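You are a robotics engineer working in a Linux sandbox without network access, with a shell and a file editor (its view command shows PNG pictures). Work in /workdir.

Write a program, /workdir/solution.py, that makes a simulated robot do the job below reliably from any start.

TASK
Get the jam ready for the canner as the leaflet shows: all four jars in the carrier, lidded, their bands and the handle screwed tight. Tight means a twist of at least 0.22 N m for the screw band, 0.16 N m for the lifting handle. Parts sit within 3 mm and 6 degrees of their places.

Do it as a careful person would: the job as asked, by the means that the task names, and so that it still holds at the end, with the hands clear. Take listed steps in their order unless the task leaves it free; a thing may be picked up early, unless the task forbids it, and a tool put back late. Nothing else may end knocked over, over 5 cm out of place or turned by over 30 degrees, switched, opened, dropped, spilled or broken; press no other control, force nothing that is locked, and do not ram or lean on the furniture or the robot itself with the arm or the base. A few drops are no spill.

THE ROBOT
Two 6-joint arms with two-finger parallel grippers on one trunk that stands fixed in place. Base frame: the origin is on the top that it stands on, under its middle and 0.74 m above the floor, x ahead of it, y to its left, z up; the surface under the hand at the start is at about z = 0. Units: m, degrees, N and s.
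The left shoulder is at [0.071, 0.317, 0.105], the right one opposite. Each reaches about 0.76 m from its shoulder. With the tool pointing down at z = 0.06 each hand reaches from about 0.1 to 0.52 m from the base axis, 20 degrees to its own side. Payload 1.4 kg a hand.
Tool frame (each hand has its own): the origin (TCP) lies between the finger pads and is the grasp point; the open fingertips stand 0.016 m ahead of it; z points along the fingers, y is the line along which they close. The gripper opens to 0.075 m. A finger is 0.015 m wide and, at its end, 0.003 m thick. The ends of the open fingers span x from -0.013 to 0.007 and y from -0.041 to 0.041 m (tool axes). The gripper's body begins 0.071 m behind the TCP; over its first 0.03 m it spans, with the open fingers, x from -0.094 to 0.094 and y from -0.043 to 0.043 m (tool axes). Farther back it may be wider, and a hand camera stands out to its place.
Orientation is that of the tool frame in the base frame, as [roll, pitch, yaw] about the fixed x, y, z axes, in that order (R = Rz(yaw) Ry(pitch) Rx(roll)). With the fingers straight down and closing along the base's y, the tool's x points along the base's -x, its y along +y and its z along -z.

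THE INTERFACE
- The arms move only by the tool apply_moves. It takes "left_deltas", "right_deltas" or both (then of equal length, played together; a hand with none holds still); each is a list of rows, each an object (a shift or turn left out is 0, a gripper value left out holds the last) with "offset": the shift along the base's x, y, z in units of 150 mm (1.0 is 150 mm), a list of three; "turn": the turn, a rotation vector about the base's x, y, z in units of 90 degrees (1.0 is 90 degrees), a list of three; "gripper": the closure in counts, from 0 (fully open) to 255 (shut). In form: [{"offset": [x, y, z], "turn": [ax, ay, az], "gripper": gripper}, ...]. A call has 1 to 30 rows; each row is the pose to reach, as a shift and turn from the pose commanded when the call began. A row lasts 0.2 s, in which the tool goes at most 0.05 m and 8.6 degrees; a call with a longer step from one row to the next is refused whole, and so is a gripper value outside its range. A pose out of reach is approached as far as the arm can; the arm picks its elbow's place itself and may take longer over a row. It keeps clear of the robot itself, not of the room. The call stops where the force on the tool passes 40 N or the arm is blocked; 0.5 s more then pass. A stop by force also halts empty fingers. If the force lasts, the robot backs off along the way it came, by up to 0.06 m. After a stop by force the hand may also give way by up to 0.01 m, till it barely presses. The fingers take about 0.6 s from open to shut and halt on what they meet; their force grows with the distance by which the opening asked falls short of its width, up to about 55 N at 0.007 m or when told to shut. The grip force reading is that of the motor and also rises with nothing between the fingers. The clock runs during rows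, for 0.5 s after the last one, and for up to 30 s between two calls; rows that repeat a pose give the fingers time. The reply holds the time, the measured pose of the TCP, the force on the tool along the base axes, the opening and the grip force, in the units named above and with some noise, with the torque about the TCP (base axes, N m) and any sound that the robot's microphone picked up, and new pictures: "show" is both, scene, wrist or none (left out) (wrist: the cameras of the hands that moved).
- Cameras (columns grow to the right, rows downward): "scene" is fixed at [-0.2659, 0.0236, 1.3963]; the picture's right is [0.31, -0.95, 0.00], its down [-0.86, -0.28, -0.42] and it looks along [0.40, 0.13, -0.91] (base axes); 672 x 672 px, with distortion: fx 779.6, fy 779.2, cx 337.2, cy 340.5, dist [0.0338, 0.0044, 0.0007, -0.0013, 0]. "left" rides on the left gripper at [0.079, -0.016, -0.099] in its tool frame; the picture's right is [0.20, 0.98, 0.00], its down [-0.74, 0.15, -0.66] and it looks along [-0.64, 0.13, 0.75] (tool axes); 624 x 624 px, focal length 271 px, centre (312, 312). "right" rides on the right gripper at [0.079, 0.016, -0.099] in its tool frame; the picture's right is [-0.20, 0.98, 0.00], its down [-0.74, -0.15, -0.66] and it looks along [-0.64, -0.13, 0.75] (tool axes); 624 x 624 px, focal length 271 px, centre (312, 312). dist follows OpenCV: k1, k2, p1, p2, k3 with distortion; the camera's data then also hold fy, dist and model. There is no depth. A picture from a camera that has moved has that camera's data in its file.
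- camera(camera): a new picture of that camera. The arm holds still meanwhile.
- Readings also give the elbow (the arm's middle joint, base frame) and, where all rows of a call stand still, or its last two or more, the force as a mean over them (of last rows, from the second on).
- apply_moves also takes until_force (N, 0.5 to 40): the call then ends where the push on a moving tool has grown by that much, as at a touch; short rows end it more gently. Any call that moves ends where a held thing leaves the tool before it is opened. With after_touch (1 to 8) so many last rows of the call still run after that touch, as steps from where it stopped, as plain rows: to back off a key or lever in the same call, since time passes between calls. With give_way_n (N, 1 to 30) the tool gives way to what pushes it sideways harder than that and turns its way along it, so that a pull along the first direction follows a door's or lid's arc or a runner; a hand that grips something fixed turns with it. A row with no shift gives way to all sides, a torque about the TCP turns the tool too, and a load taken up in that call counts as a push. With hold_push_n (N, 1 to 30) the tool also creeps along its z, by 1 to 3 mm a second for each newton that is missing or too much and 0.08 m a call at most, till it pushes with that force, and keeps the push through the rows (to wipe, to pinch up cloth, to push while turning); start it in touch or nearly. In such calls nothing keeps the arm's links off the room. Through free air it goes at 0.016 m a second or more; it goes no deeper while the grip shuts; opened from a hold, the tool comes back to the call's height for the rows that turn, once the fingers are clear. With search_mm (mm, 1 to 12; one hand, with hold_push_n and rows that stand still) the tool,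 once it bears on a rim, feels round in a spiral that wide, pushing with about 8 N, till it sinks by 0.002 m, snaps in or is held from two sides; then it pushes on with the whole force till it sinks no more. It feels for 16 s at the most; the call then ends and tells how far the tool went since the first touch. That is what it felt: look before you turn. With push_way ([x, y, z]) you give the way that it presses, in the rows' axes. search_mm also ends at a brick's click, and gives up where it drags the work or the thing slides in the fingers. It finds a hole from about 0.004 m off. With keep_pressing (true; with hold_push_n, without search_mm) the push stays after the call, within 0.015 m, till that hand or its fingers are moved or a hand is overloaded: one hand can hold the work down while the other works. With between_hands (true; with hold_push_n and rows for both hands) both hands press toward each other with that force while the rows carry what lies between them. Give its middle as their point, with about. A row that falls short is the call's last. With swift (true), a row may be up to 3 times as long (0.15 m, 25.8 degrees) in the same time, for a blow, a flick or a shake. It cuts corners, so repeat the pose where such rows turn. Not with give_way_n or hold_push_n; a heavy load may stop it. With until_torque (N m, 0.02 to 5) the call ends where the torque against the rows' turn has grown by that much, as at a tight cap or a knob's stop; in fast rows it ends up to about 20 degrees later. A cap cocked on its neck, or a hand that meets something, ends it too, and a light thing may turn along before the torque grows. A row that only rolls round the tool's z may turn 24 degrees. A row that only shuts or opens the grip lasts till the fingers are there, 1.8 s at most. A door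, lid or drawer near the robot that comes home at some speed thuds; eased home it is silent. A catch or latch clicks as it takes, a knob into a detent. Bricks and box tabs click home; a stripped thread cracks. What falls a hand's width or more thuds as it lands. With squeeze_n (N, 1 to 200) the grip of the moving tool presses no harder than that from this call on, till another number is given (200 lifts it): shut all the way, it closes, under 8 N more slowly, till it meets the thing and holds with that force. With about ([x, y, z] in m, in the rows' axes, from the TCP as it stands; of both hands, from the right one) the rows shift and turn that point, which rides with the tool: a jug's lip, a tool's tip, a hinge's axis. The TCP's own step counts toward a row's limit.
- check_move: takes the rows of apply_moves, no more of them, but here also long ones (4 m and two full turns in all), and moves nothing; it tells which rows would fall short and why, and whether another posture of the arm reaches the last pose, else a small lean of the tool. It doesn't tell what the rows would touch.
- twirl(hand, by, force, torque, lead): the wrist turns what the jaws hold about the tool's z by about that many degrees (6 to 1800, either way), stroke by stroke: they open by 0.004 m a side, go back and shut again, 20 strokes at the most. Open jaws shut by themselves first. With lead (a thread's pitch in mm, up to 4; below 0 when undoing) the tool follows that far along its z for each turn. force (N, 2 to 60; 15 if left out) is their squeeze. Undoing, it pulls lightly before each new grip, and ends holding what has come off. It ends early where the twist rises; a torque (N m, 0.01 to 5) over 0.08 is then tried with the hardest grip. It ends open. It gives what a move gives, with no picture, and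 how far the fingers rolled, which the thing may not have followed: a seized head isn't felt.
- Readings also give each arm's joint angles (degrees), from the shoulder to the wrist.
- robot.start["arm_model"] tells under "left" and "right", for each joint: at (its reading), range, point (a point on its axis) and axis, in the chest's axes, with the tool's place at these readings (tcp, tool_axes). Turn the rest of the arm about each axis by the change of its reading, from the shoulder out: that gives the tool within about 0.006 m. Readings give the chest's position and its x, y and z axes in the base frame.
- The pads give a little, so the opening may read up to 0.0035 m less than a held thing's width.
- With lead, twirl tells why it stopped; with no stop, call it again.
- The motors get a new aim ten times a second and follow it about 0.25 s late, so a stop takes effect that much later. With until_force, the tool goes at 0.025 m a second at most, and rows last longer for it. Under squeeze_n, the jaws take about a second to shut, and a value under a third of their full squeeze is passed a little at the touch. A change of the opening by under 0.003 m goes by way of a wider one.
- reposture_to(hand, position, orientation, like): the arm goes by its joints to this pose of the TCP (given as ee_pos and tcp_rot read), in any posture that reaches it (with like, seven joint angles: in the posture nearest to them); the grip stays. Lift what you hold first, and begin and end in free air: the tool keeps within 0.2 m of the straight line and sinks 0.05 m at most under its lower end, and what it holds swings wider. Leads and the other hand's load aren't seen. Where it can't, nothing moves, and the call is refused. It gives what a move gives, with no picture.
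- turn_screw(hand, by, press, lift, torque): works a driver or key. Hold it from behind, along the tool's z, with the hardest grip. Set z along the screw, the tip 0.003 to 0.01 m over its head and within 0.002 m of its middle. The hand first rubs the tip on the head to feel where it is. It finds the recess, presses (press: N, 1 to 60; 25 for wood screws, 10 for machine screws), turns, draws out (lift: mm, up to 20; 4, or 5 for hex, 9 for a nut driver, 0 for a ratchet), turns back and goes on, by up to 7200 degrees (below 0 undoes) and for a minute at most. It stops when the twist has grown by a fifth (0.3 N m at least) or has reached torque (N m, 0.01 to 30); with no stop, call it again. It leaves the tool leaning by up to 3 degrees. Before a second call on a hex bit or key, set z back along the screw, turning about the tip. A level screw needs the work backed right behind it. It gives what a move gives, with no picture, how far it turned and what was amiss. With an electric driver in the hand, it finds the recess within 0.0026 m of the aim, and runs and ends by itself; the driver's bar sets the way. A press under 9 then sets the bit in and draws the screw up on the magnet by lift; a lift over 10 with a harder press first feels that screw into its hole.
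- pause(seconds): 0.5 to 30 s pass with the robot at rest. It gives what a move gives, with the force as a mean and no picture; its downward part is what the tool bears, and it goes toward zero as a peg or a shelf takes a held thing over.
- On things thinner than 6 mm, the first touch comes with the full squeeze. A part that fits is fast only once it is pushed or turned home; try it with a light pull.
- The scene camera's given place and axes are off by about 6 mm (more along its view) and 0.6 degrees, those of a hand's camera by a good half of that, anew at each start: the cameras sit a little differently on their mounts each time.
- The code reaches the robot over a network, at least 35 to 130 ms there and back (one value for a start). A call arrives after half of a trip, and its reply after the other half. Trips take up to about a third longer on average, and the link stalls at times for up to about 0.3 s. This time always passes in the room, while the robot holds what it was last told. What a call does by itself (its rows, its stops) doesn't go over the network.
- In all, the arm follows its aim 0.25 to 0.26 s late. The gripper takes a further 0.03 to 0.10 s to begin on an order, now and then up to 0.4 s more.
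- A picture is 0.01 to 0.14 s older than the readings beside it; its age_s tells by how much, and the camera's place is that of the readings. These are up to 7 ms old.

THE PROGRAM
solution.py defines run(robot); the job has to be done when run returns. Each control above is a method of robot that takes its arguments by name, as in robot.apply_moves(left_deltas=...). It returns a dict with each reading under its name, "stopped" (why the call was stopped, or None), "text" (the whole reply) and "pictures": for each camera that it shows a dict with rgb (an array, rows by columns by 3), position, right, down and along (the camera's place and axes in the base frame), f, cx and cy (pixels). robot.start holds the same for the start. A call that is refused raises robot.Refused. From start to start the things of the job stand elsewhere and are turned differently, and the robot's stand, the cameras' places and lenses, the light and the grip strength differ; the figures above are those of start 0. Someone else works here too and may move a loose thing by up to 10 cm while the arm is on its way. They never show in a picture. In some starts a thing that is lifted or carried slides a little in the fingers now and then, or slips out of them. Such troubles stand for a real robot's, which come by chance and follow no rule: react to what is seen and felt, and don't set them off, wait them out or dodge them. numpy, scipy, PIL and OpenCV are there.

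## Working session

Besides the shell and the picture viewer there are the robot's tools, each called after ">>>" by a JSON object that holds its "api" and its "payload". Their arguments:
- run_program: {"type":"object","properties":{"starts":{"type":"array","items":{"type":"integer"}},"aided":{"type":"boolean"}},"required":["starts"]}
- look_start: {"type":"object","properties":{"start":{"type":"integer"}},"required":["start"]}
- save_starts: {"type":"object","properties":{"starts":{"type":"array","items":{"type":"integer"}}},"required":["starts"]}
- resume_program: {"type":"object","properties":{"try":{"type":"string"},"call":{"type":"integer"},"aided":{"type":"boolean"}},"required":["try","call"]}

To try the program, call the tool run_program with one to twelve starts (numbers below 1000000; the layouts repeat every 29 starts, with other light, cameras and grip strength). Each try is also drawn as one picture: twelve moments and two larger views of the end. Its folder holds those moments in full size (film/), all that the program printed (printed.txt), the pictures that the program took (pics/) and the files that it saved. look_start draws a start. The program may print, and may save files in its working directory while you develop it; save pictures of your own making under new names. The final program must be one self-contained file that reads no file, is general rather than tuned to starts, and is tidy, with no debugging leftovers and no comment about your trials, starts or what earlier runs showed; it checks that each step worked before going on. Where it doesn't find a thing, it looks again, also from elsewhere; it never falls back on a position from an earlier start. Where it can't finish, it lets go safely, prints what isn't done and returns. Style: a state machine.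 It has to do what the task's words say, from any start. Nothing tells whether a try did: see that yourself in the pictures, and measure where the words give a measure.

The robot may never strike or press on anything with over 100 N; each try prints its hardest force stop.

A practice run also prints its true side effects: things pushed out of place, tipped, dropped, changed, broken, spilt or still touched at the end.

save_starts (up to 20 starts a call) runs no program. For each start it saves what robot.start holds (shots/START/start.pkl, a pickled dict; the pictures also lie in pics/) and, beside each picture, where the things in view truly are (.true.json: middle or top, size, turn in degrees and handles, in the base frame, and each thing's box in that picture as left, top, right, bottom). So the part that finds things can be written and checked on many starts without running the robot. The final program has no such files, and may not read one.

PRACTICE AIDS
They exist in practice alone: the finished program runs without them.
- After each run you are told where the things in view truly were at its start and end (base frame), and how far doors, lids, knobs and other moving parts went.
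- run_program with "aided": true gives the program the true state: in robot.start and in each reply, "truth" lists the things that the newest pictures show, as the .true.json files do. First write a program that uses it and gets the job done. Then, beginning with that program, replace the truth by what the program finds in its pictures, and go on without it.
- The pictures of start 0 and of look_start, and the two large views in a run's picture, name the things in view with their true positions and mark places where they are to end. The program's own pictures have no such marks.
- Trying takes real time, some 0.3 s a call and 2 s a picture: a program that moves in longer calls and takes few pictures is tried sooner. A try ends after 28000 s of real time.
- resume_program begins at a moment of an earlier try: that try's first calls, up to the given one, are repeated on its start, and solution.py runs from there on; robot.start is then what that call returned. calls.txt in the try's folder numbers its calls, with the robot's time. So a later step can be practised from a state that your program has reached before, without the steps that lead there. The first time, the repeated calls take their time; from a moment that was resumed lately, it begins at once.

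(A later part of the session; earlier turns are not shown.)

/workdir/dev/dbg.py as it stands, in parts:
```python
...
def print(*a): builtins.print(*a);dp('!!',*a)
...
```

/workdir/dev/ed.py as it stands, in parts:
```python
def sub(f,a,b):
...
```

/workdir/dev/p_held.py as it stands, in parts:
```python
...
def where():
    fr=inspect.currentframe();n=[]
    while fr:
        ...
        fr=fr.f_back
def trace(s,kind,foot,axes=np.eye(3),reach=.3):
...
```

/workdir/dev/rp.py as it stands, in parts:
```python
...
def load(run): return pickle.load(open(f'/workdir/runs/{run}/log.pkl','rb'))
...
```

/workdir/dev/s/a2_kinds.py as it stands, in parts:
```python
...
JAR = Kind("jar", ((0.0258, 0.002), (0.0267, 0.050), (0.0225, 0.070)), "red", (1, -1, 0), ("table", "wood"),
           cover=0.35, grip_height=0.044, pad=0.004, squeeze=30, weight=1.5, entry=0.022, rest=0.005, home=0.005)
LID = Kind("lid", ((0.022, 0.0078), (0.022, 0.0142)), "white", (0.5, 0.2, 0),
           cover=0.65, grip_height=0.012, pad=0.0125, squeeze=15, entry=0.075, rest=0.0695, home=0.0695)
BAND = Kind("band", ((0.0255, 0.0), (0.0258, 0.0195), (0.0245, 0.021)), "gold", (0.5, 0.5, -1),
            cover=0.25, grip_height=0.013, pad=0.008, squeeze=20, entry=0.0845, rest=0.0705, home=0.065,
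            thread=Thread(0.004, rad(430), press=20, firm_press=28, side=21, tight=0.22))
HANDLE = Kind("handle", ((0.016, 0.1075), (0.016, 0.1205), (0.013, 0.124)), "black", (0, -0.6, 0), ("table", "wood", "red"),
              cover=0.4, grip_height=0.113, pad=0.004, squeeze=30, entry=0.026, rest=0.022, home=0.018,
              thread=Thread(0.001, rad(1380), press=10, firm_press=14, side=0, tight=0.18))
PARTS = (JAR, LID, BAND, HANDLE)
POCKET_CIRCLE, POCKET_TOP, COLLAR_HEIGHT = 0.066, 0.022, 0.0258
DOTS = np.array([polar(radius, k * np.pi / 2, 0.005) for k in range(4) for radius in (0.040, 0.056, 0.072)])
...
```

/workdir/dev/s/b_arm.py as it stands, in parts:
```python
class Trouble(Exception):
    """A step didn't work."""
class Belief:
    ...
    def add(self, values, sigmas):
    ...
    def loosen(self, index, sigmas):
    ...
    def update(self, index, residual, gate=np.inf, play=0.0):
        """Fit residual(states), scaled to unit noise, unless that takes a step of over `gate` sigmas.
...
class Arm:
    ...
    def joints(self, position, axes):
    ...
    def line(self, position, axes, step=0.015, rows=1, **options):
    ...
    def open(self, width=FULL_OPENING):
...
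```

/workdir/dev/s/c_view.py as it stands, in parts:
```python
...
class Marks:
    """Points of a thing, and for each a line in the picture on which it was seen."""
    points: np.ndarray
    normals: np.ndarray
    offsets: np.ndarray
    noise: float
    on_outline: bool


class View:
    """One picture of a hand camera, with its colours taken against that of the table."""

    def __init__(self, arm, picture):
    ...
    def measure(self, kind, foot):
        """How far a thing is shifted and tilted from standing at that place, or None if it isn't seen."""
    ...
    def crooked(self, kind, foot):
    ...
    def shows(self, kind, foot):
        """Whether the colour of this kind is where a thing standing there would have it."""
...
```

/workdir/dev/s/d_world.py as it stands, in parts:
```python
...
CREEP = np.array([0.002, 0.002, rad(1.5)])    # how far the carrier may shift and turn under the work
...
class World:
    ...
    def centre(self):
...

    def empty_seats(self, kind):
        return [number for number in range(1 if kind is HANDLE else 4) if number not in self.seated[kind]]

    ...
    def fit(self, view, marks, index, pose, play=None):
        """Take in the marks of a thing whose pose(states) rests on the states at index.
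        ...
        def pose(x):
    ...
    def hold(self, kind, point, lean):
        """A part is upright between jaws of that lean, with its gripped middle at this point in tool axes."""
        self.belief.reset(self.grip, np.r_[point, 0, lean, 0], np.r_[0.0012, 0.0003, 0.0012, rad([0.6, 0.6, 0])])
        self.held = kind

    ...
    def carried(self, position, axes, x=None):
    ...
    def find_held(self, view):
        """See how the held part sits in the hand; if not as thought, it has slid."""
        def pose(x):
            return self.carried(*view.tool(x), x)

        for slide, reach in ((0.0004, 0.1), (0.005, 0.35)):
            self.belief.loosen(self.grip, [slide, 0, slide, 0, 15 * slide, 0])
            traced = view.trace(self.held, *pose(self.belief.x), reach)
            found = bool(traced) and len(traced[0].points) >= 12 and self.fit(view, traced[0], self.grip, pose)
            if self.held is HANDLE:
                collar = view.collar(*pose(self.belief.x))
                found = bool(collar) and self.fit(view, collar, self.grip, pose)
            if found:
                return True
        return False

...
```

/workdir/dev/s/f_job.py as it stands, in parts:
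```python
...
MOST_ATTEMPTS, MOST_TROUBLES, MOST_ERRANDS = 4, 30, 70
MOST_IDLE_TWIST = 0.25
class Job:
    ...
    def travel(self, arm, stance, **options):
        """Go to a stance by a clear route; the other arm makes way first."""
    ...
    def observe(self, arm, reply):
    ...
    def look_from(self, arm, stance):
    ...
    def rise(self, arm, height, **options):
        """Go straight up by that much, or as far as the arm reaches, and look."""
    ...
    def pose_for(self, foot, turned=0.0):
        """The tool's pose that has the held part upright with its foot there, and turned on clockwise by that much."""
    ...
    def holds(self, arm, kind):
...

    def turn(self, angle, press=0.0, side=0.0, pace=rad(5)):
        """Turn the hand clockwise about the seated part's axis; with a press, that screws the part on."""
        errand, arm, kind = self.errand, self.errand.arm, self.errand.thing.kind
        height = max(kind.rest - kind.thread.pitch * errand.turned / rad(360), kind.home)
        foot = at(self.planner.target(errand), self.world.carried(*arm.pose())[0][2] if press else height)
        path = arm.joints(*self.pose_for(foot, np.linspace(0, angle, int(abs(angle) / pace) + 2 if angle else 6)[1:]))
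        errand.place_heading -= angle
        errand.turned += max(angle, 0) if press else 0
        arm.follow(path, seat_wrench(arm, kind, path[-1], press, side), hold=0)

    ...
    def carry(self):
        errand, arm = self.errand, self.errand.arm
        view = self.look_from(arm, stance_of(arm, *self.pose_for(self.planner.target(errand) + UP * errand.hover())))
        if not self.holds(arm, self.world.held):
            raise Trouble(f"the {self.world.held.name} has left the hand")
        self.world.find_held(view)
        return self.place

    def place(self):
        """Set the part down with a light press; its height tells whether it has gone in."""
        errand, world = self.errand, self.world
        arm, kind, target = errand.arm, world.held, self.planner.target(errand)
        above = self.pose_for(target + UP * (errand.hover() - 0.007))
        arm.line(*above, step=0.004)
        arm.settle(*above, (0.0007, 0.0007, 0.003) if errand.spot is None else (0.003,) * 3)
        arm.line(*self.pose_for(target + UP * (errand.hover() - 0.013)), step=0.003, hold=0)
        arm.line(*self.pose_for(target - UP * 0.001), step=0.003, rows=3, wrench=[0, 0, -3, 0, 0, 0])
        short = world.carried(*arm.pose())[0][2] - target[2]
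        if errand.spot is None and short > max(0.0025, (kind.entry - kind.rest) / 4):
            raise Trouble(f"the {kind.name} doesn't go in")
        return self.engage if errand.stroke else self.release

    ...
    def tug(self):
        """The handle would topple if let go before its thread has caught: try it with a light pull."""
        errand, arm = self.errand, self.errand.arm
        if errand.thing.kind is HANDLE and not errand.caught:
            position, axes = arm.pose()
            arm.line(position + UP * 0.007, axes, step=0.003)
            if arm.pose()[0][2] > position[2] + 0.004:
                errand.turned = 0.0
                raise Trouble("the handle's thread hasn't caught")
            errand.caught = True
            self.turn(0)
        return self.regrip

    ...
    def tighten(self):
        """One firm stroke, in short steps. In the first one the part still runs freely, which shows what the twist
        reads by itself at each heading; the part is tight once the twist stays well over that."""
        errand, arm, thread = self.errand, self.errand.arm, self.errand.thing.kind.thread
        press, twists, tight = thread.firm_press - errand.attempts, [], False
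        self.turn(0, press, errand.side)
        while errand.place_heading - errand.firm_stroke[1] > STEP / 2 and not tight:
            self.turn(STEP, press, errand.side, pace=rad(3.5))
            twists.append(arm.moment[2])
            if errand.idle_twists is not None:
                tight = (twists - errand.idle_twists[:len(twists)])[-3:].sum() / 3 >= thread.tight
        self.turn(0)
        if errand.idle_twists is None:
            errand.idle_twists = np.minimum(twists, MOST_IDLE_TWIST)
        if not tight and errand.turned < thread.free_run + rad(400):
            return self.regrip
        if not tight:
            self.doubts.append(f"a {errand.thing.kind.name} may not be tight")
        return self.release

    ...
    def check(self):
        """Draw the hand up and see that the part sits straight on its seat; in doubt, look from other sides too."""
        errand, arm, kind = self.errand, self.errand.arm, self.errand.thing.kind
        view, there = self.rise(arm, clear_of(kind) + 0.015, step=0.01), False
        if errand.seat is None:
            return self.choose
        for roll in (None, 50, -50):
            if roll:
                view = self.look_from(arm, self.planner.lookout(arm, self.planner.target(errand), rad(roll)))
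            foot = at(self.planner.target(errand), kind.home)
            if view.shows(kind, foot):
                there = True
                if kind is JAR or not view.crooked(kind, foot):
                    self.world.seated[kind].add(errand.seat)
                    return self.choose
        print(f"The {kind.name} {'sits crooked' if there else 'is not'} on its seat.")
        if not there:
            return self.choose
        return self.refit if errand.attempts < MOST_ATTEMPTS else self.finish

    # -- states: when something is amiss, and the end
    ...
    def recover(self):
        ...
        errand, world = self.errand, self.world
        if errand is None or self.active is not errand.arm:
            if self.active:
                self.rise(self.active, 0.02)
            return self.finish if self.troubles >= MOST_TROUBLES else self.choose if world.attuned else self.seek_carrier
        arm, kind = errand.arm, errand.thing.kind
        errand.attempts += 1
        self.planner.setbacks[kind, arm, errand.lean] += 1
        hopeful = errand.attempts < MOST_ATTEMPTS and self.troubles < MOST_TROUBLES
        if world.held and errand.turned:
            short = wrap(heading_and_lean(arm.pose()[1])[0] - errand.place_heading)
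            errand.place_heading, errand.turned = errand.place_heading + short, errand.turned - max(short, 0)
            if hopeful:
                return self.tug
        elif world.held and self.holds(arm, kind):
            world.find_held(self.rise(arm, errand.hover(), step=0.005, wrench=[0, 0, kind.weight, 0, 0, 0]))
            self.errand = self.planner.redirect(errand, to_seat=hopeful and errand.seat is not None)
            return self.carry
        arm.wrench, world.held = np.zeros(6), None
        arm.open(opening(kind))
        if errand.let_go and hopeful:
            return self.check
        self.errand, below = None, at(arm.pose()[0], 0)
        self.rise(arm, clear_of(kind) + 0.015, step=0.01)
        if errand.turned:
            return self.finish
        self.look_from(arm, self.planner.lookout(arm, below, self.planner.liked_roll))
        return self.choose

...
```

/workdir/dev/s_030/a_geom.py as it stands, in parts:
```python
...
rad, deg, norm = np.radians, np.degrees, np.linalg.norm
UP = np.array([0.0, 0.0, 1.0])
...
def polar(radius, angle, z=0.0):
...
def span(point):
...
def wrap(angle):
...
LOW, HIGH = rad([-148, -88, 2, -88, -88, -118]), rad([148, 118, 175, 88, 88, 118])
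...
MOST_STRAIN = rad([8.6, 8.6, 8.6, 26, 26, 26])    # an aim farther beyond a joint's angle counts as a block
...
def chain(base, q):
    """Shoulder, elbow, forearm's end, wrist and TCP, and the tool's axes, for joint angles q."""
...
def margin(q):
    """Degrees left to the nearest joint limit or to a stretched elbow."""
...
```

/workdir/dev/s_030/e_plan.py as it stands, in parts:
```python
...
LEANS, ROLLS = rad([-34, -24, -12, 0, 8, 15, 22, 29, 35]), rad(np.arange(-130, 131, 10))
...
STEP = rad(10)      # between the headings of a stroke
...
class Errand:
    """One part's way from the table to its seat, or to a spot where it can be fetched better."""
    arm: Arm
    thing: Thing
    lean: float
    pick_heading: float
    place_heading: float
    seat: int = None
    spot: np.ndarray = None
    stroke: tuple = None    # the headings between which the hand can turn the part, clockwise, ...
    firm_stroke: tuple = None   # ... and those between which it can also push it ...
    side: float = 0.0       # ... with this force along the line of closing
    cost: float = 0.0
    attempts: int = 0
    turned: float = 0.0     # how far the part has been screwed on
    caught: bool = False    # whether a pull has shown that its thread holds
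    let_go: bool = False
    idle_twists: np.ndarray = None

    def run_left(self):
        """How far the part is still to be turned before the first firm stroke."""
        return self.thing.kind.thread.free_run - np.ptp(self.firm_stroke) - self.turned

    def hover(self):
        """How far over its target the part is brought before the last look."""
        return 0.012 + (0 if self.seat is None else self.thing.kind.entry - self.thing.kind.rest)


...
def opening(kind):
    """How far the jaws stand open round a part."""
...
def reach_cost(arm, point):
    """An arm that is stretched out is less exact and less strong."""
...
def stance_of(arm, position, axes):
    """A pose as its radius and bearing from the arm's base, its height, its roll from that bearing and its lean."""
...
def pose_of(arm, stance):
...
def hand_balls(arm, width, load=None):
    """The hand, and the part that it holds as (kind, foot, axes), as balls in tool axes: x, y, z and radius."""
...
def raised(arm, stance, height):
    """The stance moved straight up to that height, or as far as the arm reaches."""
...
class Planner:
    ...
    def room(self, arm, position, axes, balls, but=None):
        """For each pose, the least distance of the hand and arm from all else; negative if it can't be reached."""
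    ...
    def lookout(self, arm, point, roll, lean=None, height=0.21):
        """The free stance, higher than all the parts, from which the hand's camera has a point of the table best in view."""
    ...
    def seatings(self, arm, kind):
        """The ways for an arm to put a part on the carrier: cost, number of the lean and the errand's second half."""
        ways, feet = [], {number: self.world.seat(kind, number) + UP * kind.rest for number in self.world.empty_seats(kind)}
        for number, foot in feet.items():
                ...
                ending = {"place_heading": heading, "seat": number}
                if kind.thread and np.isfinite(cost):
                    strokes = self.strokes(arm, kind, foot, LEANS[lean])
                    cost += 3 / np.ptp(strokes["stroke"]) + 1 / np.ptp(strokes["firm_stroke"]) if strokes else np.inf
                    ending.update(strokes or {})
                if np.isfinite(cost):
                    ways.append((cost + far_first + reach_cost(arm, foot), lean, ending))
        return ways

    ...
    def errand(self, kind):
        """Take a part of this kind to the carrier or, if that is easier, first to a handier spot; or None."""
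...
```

```bash
cd /workdir/dev; cat rb.py; cat p_h2.py; cat ed.py; cat pl1.py
```

```text
# replay benchmark: all views of logged runs through the present perception.  rb.py tag run,run,... [patch.py]
import os;os.environ['OMP_NUM_THREADS']=os.environ['OPENBLAS_NUM_THREADS']='1'
exec(open('rp.py').read())
import sys,multiprocessing as mp
cv2.setNumThreads(1)
if len(sys.argv)>3: exec(open(sys.argv[3]).read())
def near(v,kind,p,lim=.06):
    T=true_of(v,kind);t=min(T,key=lambda t:norm(t[0]-p),default=None);return t if t and span(t[0]-p)<lim else None
def replay(run):
    L,V=load(run);st=dict(_st);st.update(L[0][2]);W=World(types.SimpleNamespace(start=st));R=[];vs={v['call']:v for v in V};prev=None;thing=None;car=None;lastq={}
    for call,(n,k,o) in enumerate(L,1):
        hand=k.get('hand') or next((x.split('_')[0] for x in k if x.endswith('_deltas')),None)
        if not hand: continue
        a=[a for a in W.arms if a.name==hand][0];v=vs.get(call)
        if v and v['job'][2] and not W.held:
            kind=globals()[v['job'][2].upper()];p=a.pose()[0];c=[t for t in W.parts(kind) if span(W.foot(t)-p)<.04]
            W.take(a,c[0] if c else Thing(kind,W.belief.add(p[:2],[.002]*2),level=kind.home*(p[2]>kind.home+.005 and kind is not HANDLE)))
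        a.read(o)
        if not v: continue
        if not v['job'][2]: W.held=None
        s=v['state'];a.mount=v['mount'];kind=v['job'][0] and globals()[v['job'][0].upper()];seat=v['job'][1]
        first=prev!=s;prev=s
        if s in('seek_carrier','calibrate','survey','carry') or s=='approach' and first or s in('check','recover') and not first: TRAVEL(W,a,lastq.get(hand)) 
        lastq[hand]=a.q
        if s=='approach':
            thing=min(W.parts(kind),key=lambda t:span(W.foot(t)-a.pose()[0]),default=None)
            if thing: W.belief.loosen(thing.index,[.003,.003])
        im=cv2.imdecode(v['jpg'],1);view=View(a,dict(rgb=np.pad(im,((0,624-len(im)),(0,0),(0,0))),f=v['f'],cx=312,cy=312))
        W.find_carrier(view)
        if W.carrier_seen_in and not W.held and s not in('seek_carrier','calibrate'): W.map_table(view)
        car=near(v,CARRIER,W.centre()) or car
        r=dict(run=run,call=call,state=s,kind=kind and kind.name,hand=hand,r=span(a.pose()[0]-a.base),lean=deg(heading_and_lean(a.pose()[1])[1]),dots=0,car=W.carrier_seen_in is view,first=first)
        if seat is not None and car:
            S=min((at(car[0],0)+polar(0 if kind is HANDLE else .066,rad(car[2]+45+90*k)) for k in range(4)),key=lambda x:span(x-a.pose()[0]))
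            seat=min(range(1 if kind is HANDLE else 4),key=lambda n:span(W.seat(kind,n)-a.pose()[0]))
        if s=='approach':
            t=near(v,kind,a.pose()[0]*[1,1,0],.04);r.update(there=t is not None,seen=bool(thing and thing.seen_in is view))
            if t and thing: r['abs']=(W.foot(thing)-t[0])*1e3
        elif W.held:
            r['found']=W.find_held(view);p,Rr=W.carried(*a.pose());t=near(v,W.held,p);r['grip']=W.belief.x[W.grip].copy();r['tilt']=deg(np.arccos(Rr[2,2]))
            if t:
                r['truetilt']=t[1];r['abs']=(p-t[0])*1e3
                if s=='carry' and seat is not None: r['rel']=((p+Rr[:,2]*W.held.height/2-UP*W.held.height/2-W.seat(kind,seat))-(t[0]-S))*1e3;r['radial']=Rr[:,0]*0+polar(1,heading_and_lean(a.pose()[1])[0])
        elif s=='check' and seat is not None:
            if first: sn=seat;St=S
            foot=at(W.seat(kind,sn),kind.home);r.update(CHECK(view,kind,foot));t=near(v,kind,foot,.02)
            r['true']=t and ((t[0]-at(St,kind.home))*1e3,t[1])
        if s in('survey','approach','check'):
            r['ghosts']=[(t.kind.name,(W.foot(t)[:2]*1e3).round()) for t in W.loose if t.seen_in is view and not near(v,t.kind,W.foot(t),.02)];r['n']=len(W.loose)
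        R.append(r)
    R[-1]['errors']=[(W.belief.x[a.errors],np.sqrt(np.diag(W.belief.cov)[a.errors])) for a in W.arms];R[-1]['nis']=NIS[:];NIS.clear()
    return R
NIS=[];_up=Belief.update
def _upd(s,index,residual,gate=np.inf,play=0.):
    x0,c0=s.x[index].copy(),s.cov[np.ix_(index,index)].copy();ok=_up(s,index,residual,gate,play)
    if gate==5:
        d=s.x[index]-x0;NIS.append(d@np.linalg.pinv(c0,rcond=1e-14,hermitian=True)@d if ok else 25)
    return ok
Belief.update=_upd
if 'TRAVEL' not in globals():
    def TRAVEL(W,a,q): W.belief.loosen(a.errors[6:9],[.0004]*3)
if 'CHECK' not in globals():
    def CHECK(view,kind,foot): return dict(shows=view.shows(kind,foot),crooked=view.crooked(kind,foot),measure=view.measure(kind,foot))
if __name__=='__main__':
    runs=[r if '_' in r else '024_start'+r for r in sys.argv[2].split(',')] if sys.argv[2]!='all' else [f'024_start{k}' for k in range(12)]
    R=sum(mp.Pool(2).map(replay,runs,1),[]);pickle.dump(R,open(f'/tmp/rb_{sys.argv[1]}.pkl','wb'))
    os.system(f'python rs.py {sys.argv[1]}')
import os,inspect
_fh=World.find_held
def where():
    fr=inspect.currentframe()
    while fr:
        if fr.f_code.co_name=='replay': return fr.f_locals['run'][9:]+':'+str(fr.f_locals['call']),fr.f_locals['im'],fr.f_locals['s']
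        fr=fr.f_back
def fh(s,view):
    if s.held is not HANDLE: return _fh(s,view)
    w,im,st=where();f0,R0=s.carried(*view.tool(s.belief.x));g0=s.belief.x[s.grip].copy();c0=view.camera();e0=s.belief.x[view.arm.errors].copy()
    P0=view.project((f0+R0[:,2]*COLLAR_HEIGHT)[None])[0];c=view.collar(f0,R0)
    r=_fh(s,view);foot,axes=s.carried(*view.tool(s.belief.x))
    print(w,st,'collar - predicted px',c and c.offsets-P0,'grip',g0[:3]*1e3,deg(g0[3:5]),'->',s.belief.x[s.grip][:3]*1e3,deg(s.belief.x[s.grip][3:5]),'mount',e0[9:12]*1e3,deg(e0[12:]),(s.belief.x[view.arm.errors]-e0)[9:12]*1e3,flush=True)
    p=view.project((foot+axes[:,2]*COLLAR_HEIGHT)[None])[0];h=45;x0,y0=(p-h).astype(int);k=5
    big=cv2.resize(np.pad(im,((300,300),(300,300),(0,0)))[y0+300:y0+300+2*h,x0+300:x0+300+2*h],(450,450),interpolation=cv2.INTER_CUBIC)
    big=np.uint8(255*(big/255.)**.6)
    for rr,z in ((.007,0),(.007,COLLAR_HEIGHT),(.004,.05)):
        P=view.project(foot+polar(rr,np.arange(24)*np.pi/12,z)@axes.T)
        for q in P: cv2.circle(big,tuple(((q-[x0,y0]+.5)*k).astype(int)),1,(255,255,0),-1)
    for z in (0,.022):
        cv2.circle(big,tuple(((view.project((s.centre()+UP*(z+.005))[None])[0]-[x0,y0]+.5)*k).astype(int)),2,(0,0,255),-1)
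    cv2.putText(big,f'{w} {st}',(3,14),0,.5,(255,255,0),1,cv2.LINE_AA)
    cv2.imwrite(f"/tmp/h/{int(w.split(':')[0]):02d}_{int(w.split(':')[1]):04d}.png",big)
    return r
World.find_held=fh
_fp=World.find_parts
def fp(s,view,kind):
    _fp(s,view,kind)
    if kind is HANDLE:
        fr=inspect.currentframe()
        while fr.f_code.co_name!='replay': fr=fr.f_back
        v=fr.f_locals['v']
        if v['job'][0]=='handle' and v['state']=='approach':
            for t in s.parts(HANDLE): print(where()[0],'approach',t.seen_in is view,(s.foot(t)-true_of(v,HANDLE)[0][0])*1e3,flush=True)
World.find_parts=fp
def sub(f,a,b):
    f='/workdir/dev/'+(f if '.' in f else {'a':'s/a_geom.py','k':'s/a2_kinds.py','b':'s/b_arm.py','c':'s/c_view.py','d':'s/d_world.py','e':'s/e_plan.py','f':'s/f_job.py'}[f])
    s=open(f).read();assert s.count(a)==1,(f,s.count(a),a);open(f,'w').write(s.replace(a,b))
# planner check on all layouts (truth as map)
exec(open('lib.py').read())
import ds,pickle,sys,time,types,glob
from lay import layout
st=ds.load(0)[0];extra={s%29:ds.load(s)[2] for s in ds.STARTS}
def world_of(k):
    T=extra.get(k) or layout(k);W=World(types.SimpleNamespace(start=st));W.bare[:]=(abs(GRID[...,1])<.7)&(GRID[...,0]<.75)
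    for t in T:
        kd=TN.get(t['name']);c=np.array(t['centre'])
        if kd is CARRIER: W.belief.x[W.carrier]=[*c[:2],rad(t['yaw'])]
        elif kd: W.loose.append(Thing(kd,W.belief.add(c[:2],[0,0]),clearest=1))
        elif t['name']=='leaflet':
            a=rad(t['yaw']+90);W.leaflet=(at(c,0)-polar(.093,a),a);W.bare&=((GRID-W.leaflet[0])@about(2,a))[...,0]<0
        else: W.bare&=span(GRID-c)>.05
    return W
if __name__=='__main__':
  for k in map(int,sys.argv[1].split(',')) if len(sys.argv)>1 else range(29):
    W=world_of(k);P=Planner(W);out='';t0=time.time();n0=len(W.loose)
    for kind in PARTS:
        while W.empty_seats(kind) and len(out)<400:
            if not W.parts(kind): out+=' (unknown)';W.seated[kind].add(W.empty_seats(kind)[0]);continue
            e=P.errand(kind)
            if e is None: out+=f' FAIL {kind.name} {[W.foot(t)[:2] for t in W.parts(kind)]}';W.seated[kind]=set(range(4 if kind is not HANDLE else 1));W.loose=[t for t in W.loose if t.kind is not kind];break
            out+=f" {kind.name[0] if e.seat is not None else '>'}{e.arm.name[0].upper()}{deg(e.lean):.0f}"+(f'/{deg(e.stroke[0]-e.stroke[1]):.0f}' if e.stroke else '')
            if e.seat is None: W.belief.x[e.thing.index]=e.spot[:2]
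            else: W.loose.remove(e.thing);W.seated[kind].add(e.seat)
    print(k,n0,out,'%.0fs'%(time.time()-t0),flush=True)
```

```bash
cd /workdir/runs; grep -h " carry " 024_*/out.txt | grep -o "dots .* car [A-Za-z]*" | sort | uniq -c; for d in 02[2-4]_*; do awk -v d=$d '/===/{k=$5" "$0} / place /{ if (k ~ /^handle/) print d, $0}' $d/out.txt; done; grep -h "=== handle" 02[2-4]_*/out.txt
```

```text
      7 dots False car False
      1 dots False car True
    137 dots True car True
023_start19 [428 986s] place off [-1.6  0.4 -0. ] F [ 0.9 -1.   5.1] -> screw
024_start0 [486 1207s] place off [-3.4  0.5  2.2] F [ 2.7 -1.1  6.3] -> engage
024_start1 [458 1098s] place off [-2.3  3.7  2.2] F [-0.1  0.8  9.3] -> engage
024_start10 [425 1031s] place off [-3.5  0.1  2.4] F [2.2 0.  5.5] -> engage
024_start2 [486 1162s] place off [-2.6  3.1  0.3] F [ 1.  -1.2  5.7] -> release
024_start3 [443 1100s] place off [-5.4  1.5  0.8] F [-0.3 -0.5  7.5] -> engage
[416 957s] choose === handle right lean 15 from [  70.6 -112.9] r187 roll -40 to 0 [ 280.2 -192.9] r245 roll 0 stroke [ 90. -90.] cost -0.4
[473 1174s] choose === handle left lean 22 from [245.2 438.4] r231 roll 50 to 0 [397.9 180.7] r358 roll 50 stroke [ 80. -80.] cost -1.2
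[439 1053s] choose === handle left lean 22 from [188.7 325. ] r131 roll 20 to 0 [197.   81.9] r258 roll 0 stroke [ 90. -90.] cost -1.3
[413 1000s] choose === handle left lean 22 from [300.  356.2] r246 roll -50 to 0 [388.  203.9] r342 roll -40 stroke [ 70. -70.] cost -1.2
[437 1058s] choose === handle left lean 29 from [562.1 392.4] r511 roll 0 to 0 [384.4 201.2] r339 roll 0 stroke [ 90. -80.] cost -0.2
[506 1237s] choose === handle left lean 15 from [182.5  11. ] r314 roll 30 to 0 [384.4 201.3] r339 roll 50 stroke [ 90. -90.] cost -0.3
[531 1333s] choose === handle left lean 22 from [181.3  11.8] r313 roll -50 to 0 [384.5 201.3] r339 roll -50 stroke [ 90. -90.] cost -0.2
[425 1056s] choose === handle left lean 22 from [116.4 401.5] r116 roll 20 to 0 [339.7 230.2] r288 roll 0 stroke [ 90. -90.] cost -1.1
```

```bash
cd /workdir/dev; cp -r s s_031pre; cat > /tmp/e1.py <<'EOF'
from ed import sub
# 2. reach
sub('a','''    """Joint angles for a tool pose; not a number where it is too far."""''','''    """Joint angles for a tool pose; where it is too far, those of the arm stretched out toward it."""''')
sub('a','''    bend = np.arccos(np.where(abs(cosine) > 1, np.nan, cosine))''','''    bend = np.arccos(np.clip(cosine, -1, np.cos(rad(4))))''')
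sub('a','''    left = np.minimum(np.minimum(q - LOW, HIGH - q).min(-1), (q[..., 2] - rad(22)) / 2)
    return np.nan_to_num(deg(left), nan=-99.0)''','''    return deg(np.minimum(np.minimum(q - LOW, HIGH - q).min(-1), (q[..., 2] - rad(22)) / 2))''')
sub('a','rad([8.6, 8.6, 8.6, 26, 26, 26])    #','rad([8.3, 8.3, 8.3, 27.5, 27.5, 27.5])    #')
sub('b','''        if margin(path).min() < -1:''','''        if margin(path).min() < min(margin(self.q), 0) - 3:''')
sub('e','chain(arm.base, np.nan_to_num(q))\n','chain(arm.base, q)\n')
sub('e','chain(arm.base, np.nan_to_num(q))[0]','chain(arm.base, q)[0]')
sub('e','np.nan_to_num(abs(strain / MOST_STRAIN), nan=9)','abs(strain / MOST_STRAIN)')
sub('e','def room(self, arm, position, axes, balls, but=None):','def room(self, arm, position, axes, balls, but=None, spare=3.0):')
sub('e','np.where(margin(q) > 3, np','np.where(margin(q) > spare, np')
sub('e','''        needed = np.clip(self.room(arm, *pose_of(arm, [start, goal]), balls, but).min() - 0.002, -0.05, 0.006)
''','''        margins = margin(arm.joints(*pose_of(arm, [start, goal])))
        if margins[1] < 0:
            return None
        spare = min(margins.min() - 1.5, 3)
        needed = np.clip(self.room(arm, *pose_of(arm, [start, goal]), balls, but, spare).min() - 0.002, -0.05, 0.006)
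''')
sub('e','gaps = self.room(arm, positions, axes, balls, but)','gaps = self.room(arm, positions, axes, balls, but, spare)')
sub('e','2 * np.clip(1 - spare / 12, 0, 1)','3 * np.clip(1 - spare / 16, 0, 1)')
sub('e','def raised(arm, stance, height):','def raised(arm, stance, height, spare=4.0):')
sub('e','stances[1:]))) > 4).sum()]','stances[1:]))) > spare).sum()]')
sub('e','hand_balls(arm, opening(kind)), foot).min() > 0.002','hand_balls(arm, opening(kind)), foot, spare=2).min() > 0.002')
sub('f','''        return self.observe(arm, arm.line(*pose_of(arm, raised(arm, stance, stance[2] + height)), hold=3, show="wrist", **options))''',
'''        pose = pose_of(arm, raised(arm, stance, stance[2] + height, spare=-0.5))
        return self.observe(arm, arm.line(*pose, hold=STILL_ROWS, show="wrist", **options))''')
sub('f','''MOST_IDLE_TWIST = 0.25
''','''MOST_IDLE_TWIST = 0.25
STILL_ROWS = 4      # the arm comes to rest before a picture
''')
sub('f','''        return self.observe(arm, self.travel(arm, stance, hold=3, show="wrist"))''','''        return self.observe(arm, self.travel(arm, stance, hold=STILL_ROWS, show="wrist"))''')
sub('f','self.travel(arm, stance, hold=3, show="wrist")["pictures"]','self.travel(arm, stance, hold=STILL_ROWS, show="wrist")["pictures"]')
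sub('f','rad(roll), lean), hold=3, show="wrist")','rad(roll), lean), hold=STILL_ROWS, show="wrist")')
# 1. tighten
sub('k','side=21, tight=0.22','side=22, tight=0.2')
sub('a','from dataclasses import dataclass, replace','from dataclasses import dataclass, field, replace')
sub('e','    idle_twists: np.ndarray = None\n','    idle_twists: dict = field(default_factory=dict)\n')
sub('e','''{"seat": None, "spot": None, "stroke": None, **ending}''','''{"seat": None, "spot": None, "stroke": None, "firm_stroke": None, **ending}''')
sub('f','''        press, twists, tight = thread.firm_press - errand.attempts, [], False
        self.turn(0, press, errand.side)
        while errand.place_heading - errand.firm_stroke[1] > STEP / 2 and not tight:
            self.turn(STEP, press, errand.side, pace=rad(3.5))
            twists.append(arm.moment[2])
            if errand.idle_twists is not None:
                tight = (twists - errand.idle_twists[:len(twists)])[-3:].sum() / 3 >= thread.tight
        self.turn(0)
        if errand.idle_twists is None:
            errand.idle_twists = np.minimum(twists, MOST_IDLE_TWIST)
''','''        load, rises, tight = (1 - 0.04 * errand.attempts) * np.array([thread.firm_press, errand.side]), [], False
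        self.turn(0, *load * 2 / 3)
        while errand.place_heading - errand.firm_stroke[1] > STEP / 2 and not tight:
            self.turn(STEP, *load, pace=rad(3.5))
            rises.append(arm.moment[2] - errand.idle_twists.setdefault(len(rises), min(arm.moment[2], MOST_IDLE_TWIST)))
            tight = max(sum(rises[-3:]) / 3, rises[-1] / 1.7) >= thread.tight
        self.turn(0)
        self.world.belief.loosen(self.world.carrier, CREEP / 2)
''')
EOF
python /tmp/e1.py; cd ../runs; grep -B3 "car False" 024_*/out.txt | grep -v settle | cut -c1-230 | tail -40
```

```text
024_start10/out.txt-[242 630s] grasp 
024_start10/out.txt-[243 632s] lift w 0.051 grip [ 0.9 -0.2  5.8] tilt [ 0.3 -0.3] sd [0.5 0.2 0.7] held True abs [-1.7  0.   2.3] truetilt 1
024_start10/out.txt:[245 638s] carry w 0.051 grip [ 1.1 -0.2  5.4] tilt [0.5 0. ] sd [0.4 0.1 0.7] held True REL [-1.3  1.4 -1.9] dots False car False truetilt 1
--
024_start2/out.txt-[443 1074s] grasp 
024_start2/out.txt-[444 1076s] lift w 0.0311 grip [-4.   0.1  5. ] tilt [-0.6 -3.3] sd [0.6 0.2 0.7] held True abs [ 0.4  2.1 -0.9] truetilt 1
024_start2/out.txt:[446 1082s] carry w 0.0311 grip [-3.6  0.2  4.4] tilt [-0.6 -3.2] sd [0.5 0.1 0.7] held True REL [-0.8  1.7  1.4] dots False car False truetilt 4
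--
024_start2/out.txt-!! place: the handle doesn't go in
024_start2/out.txt-[470 1129s] recover -> carry
024_start2/out.txt:[471 1134s] carry w 0.0311 grip [-3.4  0.2  4.3] tilt [-0.5 -2.6] sd [0.5 0.1 0.6] held True REL [-1.4  1.   0.7] dots False car False truetilt 4
--
024_start3/out.txt-[319 815s] grasp 
024_start3/out.txt-[320 817s] lift w 0.0508 grip [ 0.1 -0.   9.3] tilt [0.4 0. ] sd [0.5 0.2 0.7] held True abs [-3.  -0.4  0.9] truetilt 0
024_start3/out.txt:[322 823s] carry w 0.0508 grip [-0.5 -0.1 10. ] tilt [ 0.5 -0.1] sd [0.4 0.1 0.6] held True REL [ 3.3 -1.6 -2.7] dots False car False truetilt 0
--
024_start3/out.txt-[385 972s] grasp 
024_start3/out.txt-[386 974s] lift w 0.0508 grip [ 0.6 -0.2  9.4] tilt [ 0.6 -0.9] sd [0.5 0.2 0.7] held True abs [-2.7 -0.6 -0.4] truetilt 0
024_start3/out.txt:[388 981s] carry w 0.0508 grip [ 0.4 -0.1  9.3] tilt [ 0.9 -0.6] sd [0.4 0.1 0.6] held True REL [ 2.9 -1.4 -0.6] dots False car False truetilt 1
--
024_start3/out.txt-[432 1075s] grasp 
024_start3/out.txt-[433 1077s] lift w 0.0311 grip [-0.3 -0.   3.3] tilt [-1. -1.] sd [0.5 0.2 0.7] held True abs [-3.9  1.1  0.1] truetilt 1
024_start3/out.txt:[435 1085s] carry w 0.0311 grip [-0.1 -0.1  3.1] tilt [-1.2 -1.3] sd [0.5 0.2 0.6] held True REL [ 2.5  1.9 -2.6] dots False car False truetilt 2
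--
024_start7/out.txt-[153 441s] grasp 
024_start7/out.txt-[154 444s] lift w 0.0434 grip [ 0.   0.2 14.2] tilt [-0.  -0.1] sd [0.8 0.3 1.1] held True abs [-1.  -3.4 -0.3] truetilt 1
024_start7/out.txt:[156 450s] carry w 0.043 grip [ 0.1  0.2 14.1] tilt [-0.3 -0. ] sd [0.8 0.3 1.1] held True REL [-0.8 -2.4  3.9] dots False car False truetilt 2Traceback (most recent call last):
  File "/tmp/e1.py", line 1, in <module>
    from ed import sub
ModuleNotFoundError: No module named 'ed'
```

```bash
cd /workdir/dev; PYTHONPATH=. python /tmp/e1.py && cat rs.py | head -50; python - <<'EOF'
import pickle,glob,os
fs=sorted(glob.glob('/tmp/rb_*.pkl'),key=os.path.getmtime);print(fs[-5:])
EOF
```

```text
import pickle,sys,numpy as np
np.set_printoptions(precision=1,suppress=True,linewidth=200)
R=pickle.load(open(f'/tmp/rb_{sys.argv[1]}.pkl','rb'));nm=lambda r:f"{r['run'].replace('024_start','')}:{r['call']}"
for k in('jar','lid','band','handle'):
    A=[r for r in R if r['kind']==k and 'rel' in r and abs(r['rel'][2])<15]
    if not A: continue
    E=np.array([[r['rel']@r['radial'],np.cross(r['radial'],r['rel'])[2],r['rel'][2]] for r in A]);h=np.hypot(E[:,0],E[:,1])
    print(k,len(A),'mean',E.mean(0),'sd',E.std(0),'rms xy %.2f'%np.sqrt((h**2).mean()),'worst',[(nm(A[i]),round(float(h[i]),1)) for i in np.argsort(-h)[:5]])
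    H=[r for r in R if r['kind']==k and 'found' in r];print('    not found',[nm(r) for r in H if not r['found']],'tilt off',[(nm(r),round(float(r['tilt']),1),r['truetilt']) for r in H if 'truetilt' in r and abs(r['tilt']-r['truetilt'])>2.5])
print('no carrier',[nm(r) for r in R if 'rel' in r and not r['car']])
print('unseen',[(nm(r),r['kind']) for r in R if r['state']=='approach' and r['there'] and not r['seen']])
print('ghosts',[(nm(r),r['ghosts']) for r in R if r.get('ghosts')])
C=[r for r in R if 'shows' in r and r['true']]
print('check alarms',[(nm(r),r['kind'],bool(r['shows']),bool(r['crooked']),r['true'][1]) for r in C if not r['shows'] or r['crooked'] and r['kind']!='jar' or r['true'][1]>4])

N=np.concatenate([r['nis'] for r in R if 'nis' in r]);print('fits',len(N),'mean step^2 %.2f'%N.mean(),'gated',(N==25).sum())
X=np.array([x for r in R for x,sd in r.get('errors',[])]);u=np.r_[[57.3]*6,[1e3]*6,[57.3]*(X.shape[1]-12)];print('errors mean',(X*u).mean(0),'\n sd',(X*u).std(0))
G=np.array([r['grip'][:3]*1e3-[0,0,dict(jar=4,lid=12.5,band=8,handle=4)[r['kind']]] for r in R if r['state']=='lift' and 'grip' in r]);print('grip',G.mean(0),G.std(0))
if len(sys.argv)>2:
    for r in R:
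        for x,sd in r.get('errors',[]): print(r['run'][4:],np.degrees(x[:6]),x[6:12]*1e3,np.degrees(x[15:]),np.degrees(sd[15:]))
['/tmp/rb_band.pkl', '/tmp/rb_base.pkl', '/tmp/rb_sag.pkl', '/tmp/rb_x.pkl']
```

```bash
cd /workdir/dev; (time python rb.py base all) 2>&1 | tail -22
```

```text
jar 49 mean [ 0.1  0.3 -0.3] sd [0.8 0.6 1.1] rms xy 1.09 worst [('0:106', 4.3), ('1:98', 1.8), ('1:78', 1.7), ('1:63', 1.7), ('11:79', 1.6)]
    not found [] tilt off [('0:105', 4.2, 1), ('1:98', 5.2, 1), ('11:96', 5.0, 1)]
lid 48 mean [-0.4 -0.1  0.2] sd [1.3 0.8 1.2] rms xy 1.52 worst [('4:180', 3.3), ('1:154', 3.2), ('6:184', 3.2), ('5:157', 2.9), ('1:172', 2.5)]
    not found ['3:181'] tilt off []
band 40 mean [ 0.5  0.  -0. ] sd [0.8 0.6 1.1] rms xy 1.14 worst [('3:244', 2.5), ('6:307', 2.0), ('6:427', 2.0), ('1:193', 1.7), ('6:438', 1.7)]
    not found ['7:436', '7:438'] tilt off [('7:436', 0.6, 12), ('7:438', 0.9, 89)]
handle 8 mean [-1.8 -0.1  0.6] sd [1.6 0.4 1.3] rms xy 2.40 worst [('2:456', 3.5), ('2:446', 3.3), ('2:471', 3.3), ('2:465', 3.2), ('10:421', 1.1)]
    not found [] tilt off []
no carrier ['2:446', '2:471']
unseen [('8:267', 'band')]
ghosts [('1:233', [('lid', array([233., 224.]))]), ('2:506', [('handle', array([183.,  11.]))]), ('2:531', [('handle', array([182.,  11.]))]), ('2:556', [('handle', array([183.,  11.]))]), ('6:364', [('handle', array([177.,  35.]))])]
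check alarms [('1:231', 'band', True, True, 0), ('1:233', 'band', True, True, 0), ('1:234', 'band', True, True, 0), ('3:189', 'lid', True, True, 10), ('3:535', 'handle', True, True, 0), ('6:196', 'lid', True, False, 12), ('6:344', 'band', False, False, 0), ('6:346', 'band', False, False, 0), ('6:347', 'band', False, False, 0), ('7:254', 'band', True, True, 0), ('9:259', 'band', True, True, 0), ('9:261', 'band', True, True, 0), ('9:262', 'band', True, True, 0), ('9:416', 'band', True, True, 0), ('9:418', 'band', False, True, 0), ('9:419', 'band', True, True, 0), ('9:434', 'band', False, False, 0), ('9:435', 'band', False, True, 0), ('9:436', 'band', True, True, 0), ('9:453', 'band', True, True, 0), ('9:454', 'band', False, True, 0), ('9:455', 'band', True, True, 0), ('9:471', 'band', False, False, 0), ('9:472', 'band', False, True, 0), ('9:473', 'band', True, True, 0), ('9:491', 'band', True, True, 0), ('9:492', 'band', False, True, 0), ('9:493', 'band', True, True, 0), ('10:281', 'band', True, True, 0)]
fits 2608 mean step^2 4.31 gated 68
errors mean [-0.   0.5 -0.1  0.9  0.2 -0.4  0.8 -0.3 -0.8  2.4  0.1 -0.7  0.  -0.1  0. ] 
 sd [0.5 0.2 0.4 2.2 1.6 2.1 1.5 1.  1.8 2.3 2.  3.1 0.3 0.2 0.3]
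grip [ 0.2 -0.  -0. ] [1.4 0.2 1.6]

real	2m33.594s
user	4m41.031s
sys	0m3.068s
```

```bash
cd /workdir/dev; cat > /tmp/e2.py <<'EOF'
from ed import sub
sub('e','''    attempts: int = 0
''','''    attempts: int = 0
    misses: int = 0         # how often the part didn't go in
''')
sub('e','''                if kind.thread and np.isfinite(cost):
                    strokes = self.strokes(arm, kind, foot, LEANS[lean])
                    cost += 3 / np.ptp(strokes["stroke"]) + 1 / np.ptp(strokes["firm_stroke"]) if strokes else np.inf
                    ending.update(strokes or {})
                if np.isfinite(cost):
                    ways.append((cost + far_first + reach_cost(arm, foot), lean, ending))
''','''                if not np.isfinite(cost) or kind.thread and not (strokes := self.strokes(arm, kind, foot, LEANS[lean])):
                    continue
                if kind.thread:
                    cost += 3 / np.ptp(strokes["stroke"]) + 1 / np.ptp(strokes["firm_stroke"])
                    ending.update(strokes)
                if kind is HANDLE:
                    ending["place_heading"] = np.clip(self.world.lane(np.mean(strokes["stroke"])), *strokes["stroke"][::-1])
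                ways.append((cost + far_first + reach_cost(arm, foot), lean, ending))
''')
sub('d','''    def empty_seats(self, kind):''','''    def lane(self, heading):
        """The nearest heading from which the carrier's dots are seen between the jars."""
        return heading + wrap(4 * (self.belief.x[self.carrier[2]] - heading)) / 4

    def empty_seats(self, kind):''')
sub('f','''        errand, arm = self.errand, self.errand.arm
        view = self.look_from(arm, stance_of(arm, *self.pose_for(self.planner.target(errand) + UP * errand.hover())))
        if not self.holds(arm, self.world.held):
            raise Trouble(f"the {self.world.held.name} has left the hand")
        self.world.find_held(view)
        return self.place
''','''        errand, world, arm, planned = self.errand, self.world, self.errand.arm, self.planner.target(self.errand)
        view = self.look_from(arm, stance_of(arm, *self.pose_for(planned + UP * errand.hover())))
        if not self.holds(arm, world.held):
            raise Trouble(f"the {world.held.name} has left the hand")
        world.find_held(view)
        unseen = errand.seat is not None and world.carrier_seen_in is not view and not errand.attempts
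        if unseen or span(self.planner.target(errand) - planned) > 0.012:
            raise Trouble("the carrier isn't seen where it was")
        return self.place
''')
sub('f','''        """Set the part down with a light press; its height tells whether it has gone in."""
        errand, world = self.errand, self.world
        arm, kind, target = errand.arm, world.held, self.planner.target(errand)
''','''        """Set the part down with a light press; its height tells whether it has gone in.

        After a miss, aim a little nearer or farther, the way in which the camera judges least well.
        """
        errand, world, arm = self.errand, self.world, self.errand.arm
        target = self.planner.target(errand) + polar((0, 0, 0.002, -0.002)[errand.misses % 4], errand.place_heading)
''')
sub('f','''        short = world.carried(*arm.pose())[0][2] - target[2]
        if errand.spot is None and short > max(0.0025, (kind.entry - kind.rest) / 4):
            raise Trouble(f"the {kind.name} doesn't go in")
''','''        if errand.spot is None and world.carried(*arm.pose())[0][2] > target[2] + 0.005:
            errand.misses += 1
            raise Trouble(f"the {world.held.name} doesn't go in")
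''')
sub('f','''                errand.turned = 0.0
''','''                errand.turned, errand.misses = 0.0, errand.misses + 1
''')
sub('f','''        elif world.held and self.holds(arm, kind):
            world.find_held(self.rise(arm, errand.hover(), step=0.005, wrench=[0, 0, kind.weight, 0, 0, 0]))
''','''        elif world.held and self.holds(arm, kind):
            view = self.rise(arm, errand.hover(), step=0.005, wrench=[0, 0, kind.weight, 0, 0, 0])
            world.find_held(view)
            if hopeful and errand.seat is not None and world.carrier_seen_in is not view:
                self.look_from(arm, self.planner.lookout(arm, world.centre(), 0.0, errand.lean, height=0.25))
''')
sub('f','''        hopeful = errand.attempts < MOST_ATTEMPTS and self.troubles < MOST_TROUBLES
''','''        hopeful = errand.attempts < MOST_ATTEMPTS * (2 if kind.thread else 1) and self.troubles < MOST_TROUBLES
''')
sub('f','''        if errand.turned:
            return self.finish
        self.look_from''','''        if errand.turned:
            return self.give_up(errand, "may not be screwed tight")
        self.look_from''')
sub('f','''        if not tight:
            self.doubts.append(f"a {errand.thing.kind.name} may not be tight")
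''','''        if not tight:
            self.doubts.append(f"a {errand.thing.kind.name} may not be screwed tight")
''')
sub('f','''            if view.shows(kind, foot):
                there = True
                if kind is JAR or not view.crooked(kind, foot):
''','''            if errand.turned or view.shows(kind, foot):
                there = True
                if kind not in RIMS or not view.crooked(RIMS[kind], foot):
''')
sub('f','''        return self.refit if errand.attempts < MOST_ATTEMPTS else self.finish
''','''        return self.refit if errand.attempts < MOST_ATTEMPTS else self.give_up(errand, "may sit crooked")
''')
sub('f','''    def turn(self, angle,''','''    def give_up(self, errand, doubt):
        """Leave a part on its seat as it is, and go on with the others."""
        self.doubts.append(f"a {errand.thing.kind.name} {doubt}")
        self.world.seated[errand.thing.kind].add(errand.seat)
        return self.choose

    def turn(self, angle,''')
sub('k','''POCKET_CIRCLE, POCKET_TOP''','''RIMS = {LID: LID, BAND: replace(BAND, rings=((0.0258, 0.0185), (0.0254, 0.021)), contrast=(0.8, 0.1, -0.7))}   # as seen on a jar
POCKET_CIRCLE, POCKET_TOP''')
EOF
PYTHONPATH=. python /tmp/e2.py; ls *.py; cat p_band.py 2>/dev/null | head -40
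```

```text
a1.py
a10.py
a11.py
a12.py
a13.py
a2.py
a3.py
a4.py
a5.py
a6.py
a7.py
a8.py
a9.py
base.py
c1.py
c2.py
c3.py
c4.py
c5.py
dbg.py
ds.py
e1.py
e10.py
e11.py
e12.py
e13.py
e14.py
e2.py
e3.py
e4.py
e5.py
e6.py
e7.py
e8.py
e9.py
ed.py
exp.py
exp2.py
kin.py
kin0.py
lab.py
lay.py
lib.py
mock.py
mock2.py
p1.py
p2.py
p_dbg.py
p_h2.py
p_held.py
p_sag.py
pl1.py
pnp.py
pnp_core.py
rb.py
rp.py
rs.py
sheet.py
t1.py
t10.py
t11.py
t12.py
t13.py
t14.py
t15.py
t16.py
t17.py
t18.py
t19.py
t2.py
t20.py
t21.py
t22.py
t23.py
t24.py
t25.py
t26.py
t3.py
t4.py
t5.py
t6.py
t7.py
t8.py
t9.py
tw.py
v1.py
v2.py
v3.py
vs.py
w1.py
w2.py
w3.py
x.py
xr.py
y.py
```

```bash
cd /workdir/dev; cat > /tmp/e3.py <<'EOF'
from ed import sub
sub('d','''            self.belief.loosen(self.grip, [slide, 0, slide, 0, 15 * slide, 0])
            traced = view.trace(self.held, *pose(self.belief.x), reach)
            found = bool(traced) and len(traced[0].points) >= 12 and self.fit(view, traced[0], self.grip, pose)
''','''            self.belief.loosen(self.grip, [0.0002 + slide / 2, 0, slide, 0, 0.004 + 6 * slide, 0])
            traced = view.trace(self.held, *pose(self.belief.x), reach)
            marks = traced and traced[0].below(JAR.height if self.held is JAR else 1)
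            found = bool(marks) and len(marks.points) >= 12 and self.fit(view, marks, self.grip, pose)
''')
sub('c','''    on_outline: bool
''','''    on_outline: bool

    def below(self, height):
        kept = self.points[:, 2] < height
        return replace(self, points=self.points[kept], normals=self.normals[kept], offsets=self.offsets[kept])
''')
sub('d','np.r_[0.0012, 0.0003, 0.0012, rad([0.6, 0.6, 0])]','np.r_[0.002, 0.0003, 0.002, rad([0.6, 0.6, 0])]')
sub('rb.py','''return dict(shows=view.shows(kind,foot),crooked=view.crooked(kind,foot),measure=view.measure(kind,foot))''','''return dict(shows=bool(kind.thread) or view.shows(kind,foot),crooked=kind in RIMS and view.crooked(RIMS[kind],foot),measure=kind in RIMS and view.measure(RIMS[kind],foot))''')
EOF
PYTHONPATH=. python /tmp/e3.py; (time python rb.py x all) 2>&1 | tail -22; python - <<'EOF'
import pickle,numpy as np
np.set_printoptions(precision=1,suppress=True,linewidth=200)
R=pickle.load(open('/tmp/rb_x.pkl','rb'))
for k in('lid','band'):
    C=[r for r in R if r['kind']==k and 'measure' in r and r['true']]
    print(k,len(C),'none',sum(not r['measure'] for r in C))
    C=[r for r in C if r['measure']]
    M=np.array([[np.hypot(*r['measure'][0][:2])*1e3,r['measure'][0][2]*1e3,np.degrees(r['measure'][1]),r['true'][1],np.hypot(*r['true'][0][:2]),r['true'][0][2]] for r in C])
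    s=np.hypot(M[:,0],M[:,1].clip(0))
    for i in np.argsort(-s)[:8]: print('  ',C[i]['run'],C[i]['call'],M[i],round(s[i],1))
    print('  max tilt',np.sort(M[:,2])[-5:],'z',M[:,1].mean(),M[:,1].std())
EOF
```

```text
jar 49 mean [-0.5  0.2  0.5] sd [1.4 0.6 2. ] rms xy 1.65 worst [('11:96', 4.9), ('1:63', 3.4), ('11:44', 3.3), ('0:106', 2.6), ('7:81', 2.6)]
    not found [] tilt off []
lid 48 mean [-0.7 -0.1  0.5] sd [1.  0.8 1.1] rms xy 1.48 worst [('1:154', 3.1), ('5:157', 2.9), ('4:180', 2.8), ('1:172', 2.6), ('4:122', 2.2)]
    not found ['3:181'] tilt off [('4:190', 7.1, 10)]
band 40 mean [0.4 0.  0.1] sd [0.8 0.6 1. ] rms xy 1.05 worst [('3:244', 2.3), ('6:427', 1.7), ('6:307', 1.7), ('1:193', 1.7), ('7:337', 1.6)]
    not found ['7:436', '7:438'] tilt off [('7:436', 0.6, 12), ('7:438', 1.0, 89)]
handle 8 mean [-2.  -0.1  0.7] sd [1.5 0.4 1.2] rms xy 2.49 worst [('2:456', 3.7), ('2:465', 3.4), ('2:471', 3.3), ('2:446', 3.1), ('10:421', 1.4)]
    not found [] tilt off []
no carrier ['2:446', '2:471']
unseen [('8:267', 'band')]
ghosts [('1:233', [('lid', array([233., 223.]))]), ('2:506', [('handle', array([183.,  10.]))]), ('2:531', [('handle', array([182.,  12.]))]), ('2:556', [('handle', array([183.,  12.]))])]
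check alarms [('3:189', 'lid', True, True, 10), ('6:196', 'lid', True, False, 12)]
fits 2606 mean step^2 4.25 gated 67
errors mean [-0.   0.5 -0.1  0.9  0.2 -0.3  0.8 -0.3 -0.9  2.5  0.2 -0.7  0.  -0.1  0.1] 
 sd [0.5 0.2 0.4 2.2 1.6 2.2 1.5 0.9 1.7 2.3 2.  3.2 0.3 0.2 0.3]
grip [ 0.4  0.  -0.3] [1.6 0.1 2. ]

real	1m58.558s
user	3m41.152s
sys	0m2.238s
lid 47 none 0
   024_start3 189 [ 3.5  1.9  1.9 10.   2.8  2. ] 4.0
   024_start6 196 [ 3.4  1.3  3.9 12.   3.5  2. ] 3.6
   024_start1 182 [2.4 0.7 0.6 0.  1.8 0. ] 2.5
   024_start7 197 [ 2.1 -0.1  0.7  0.   1.   0. ] 2.1
   024_start5 187 [ 1.8 -0.3  0.5  0.   1.   0. ] 1.8
   024_start11 124 [1.5 0.8 0.1 0.  1.5 0. ] 1.7
   024_start10 165 [ 1.7 -0.2  0.5  0.   1.5  0. ] 1.7
   024_start2 201 [ 1.7 -0.9  0.8  0.   1.3  0. ] 1.7
  max tilt [2.1 2.7 3.6 3.9 5.9] z -0.45969083184856513 0.9365136919256182
band 56 none 0
   024_start6 346 [ 1.5  0.9  1.5  0.   0.6 -0.5] 1.7
   024_start9 493 [ 1.7  0.   3.   0.   1.1 -0.5] 1.7
   024_start7 382 [ 1.5  0.8  1.1  0.   1.  -0.5] 1.7
   024_start9 434 [ 1.6  0.4  0.8  0.   0.4 -0.5] 1.6
   024_start3 281 [ 1.3  0.9  0.4  0.   1.3 -0.5] 1.6
   024_start3 234 [ 1.5  0.4  0.9  0.   0.6 -0.5] 1.6
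   024_start9 280 [ 1.5 -0.4  0.5  0.   1.9 -0.5] 1.5
   024_start2 372 [ 1.4 -0.2  1.1  0.   0.4 -0.5] 1.4
  max tilt [2.5 2.7 2.9 3.  3. ] z -0.1921633304608326 0.6346796949861202
```

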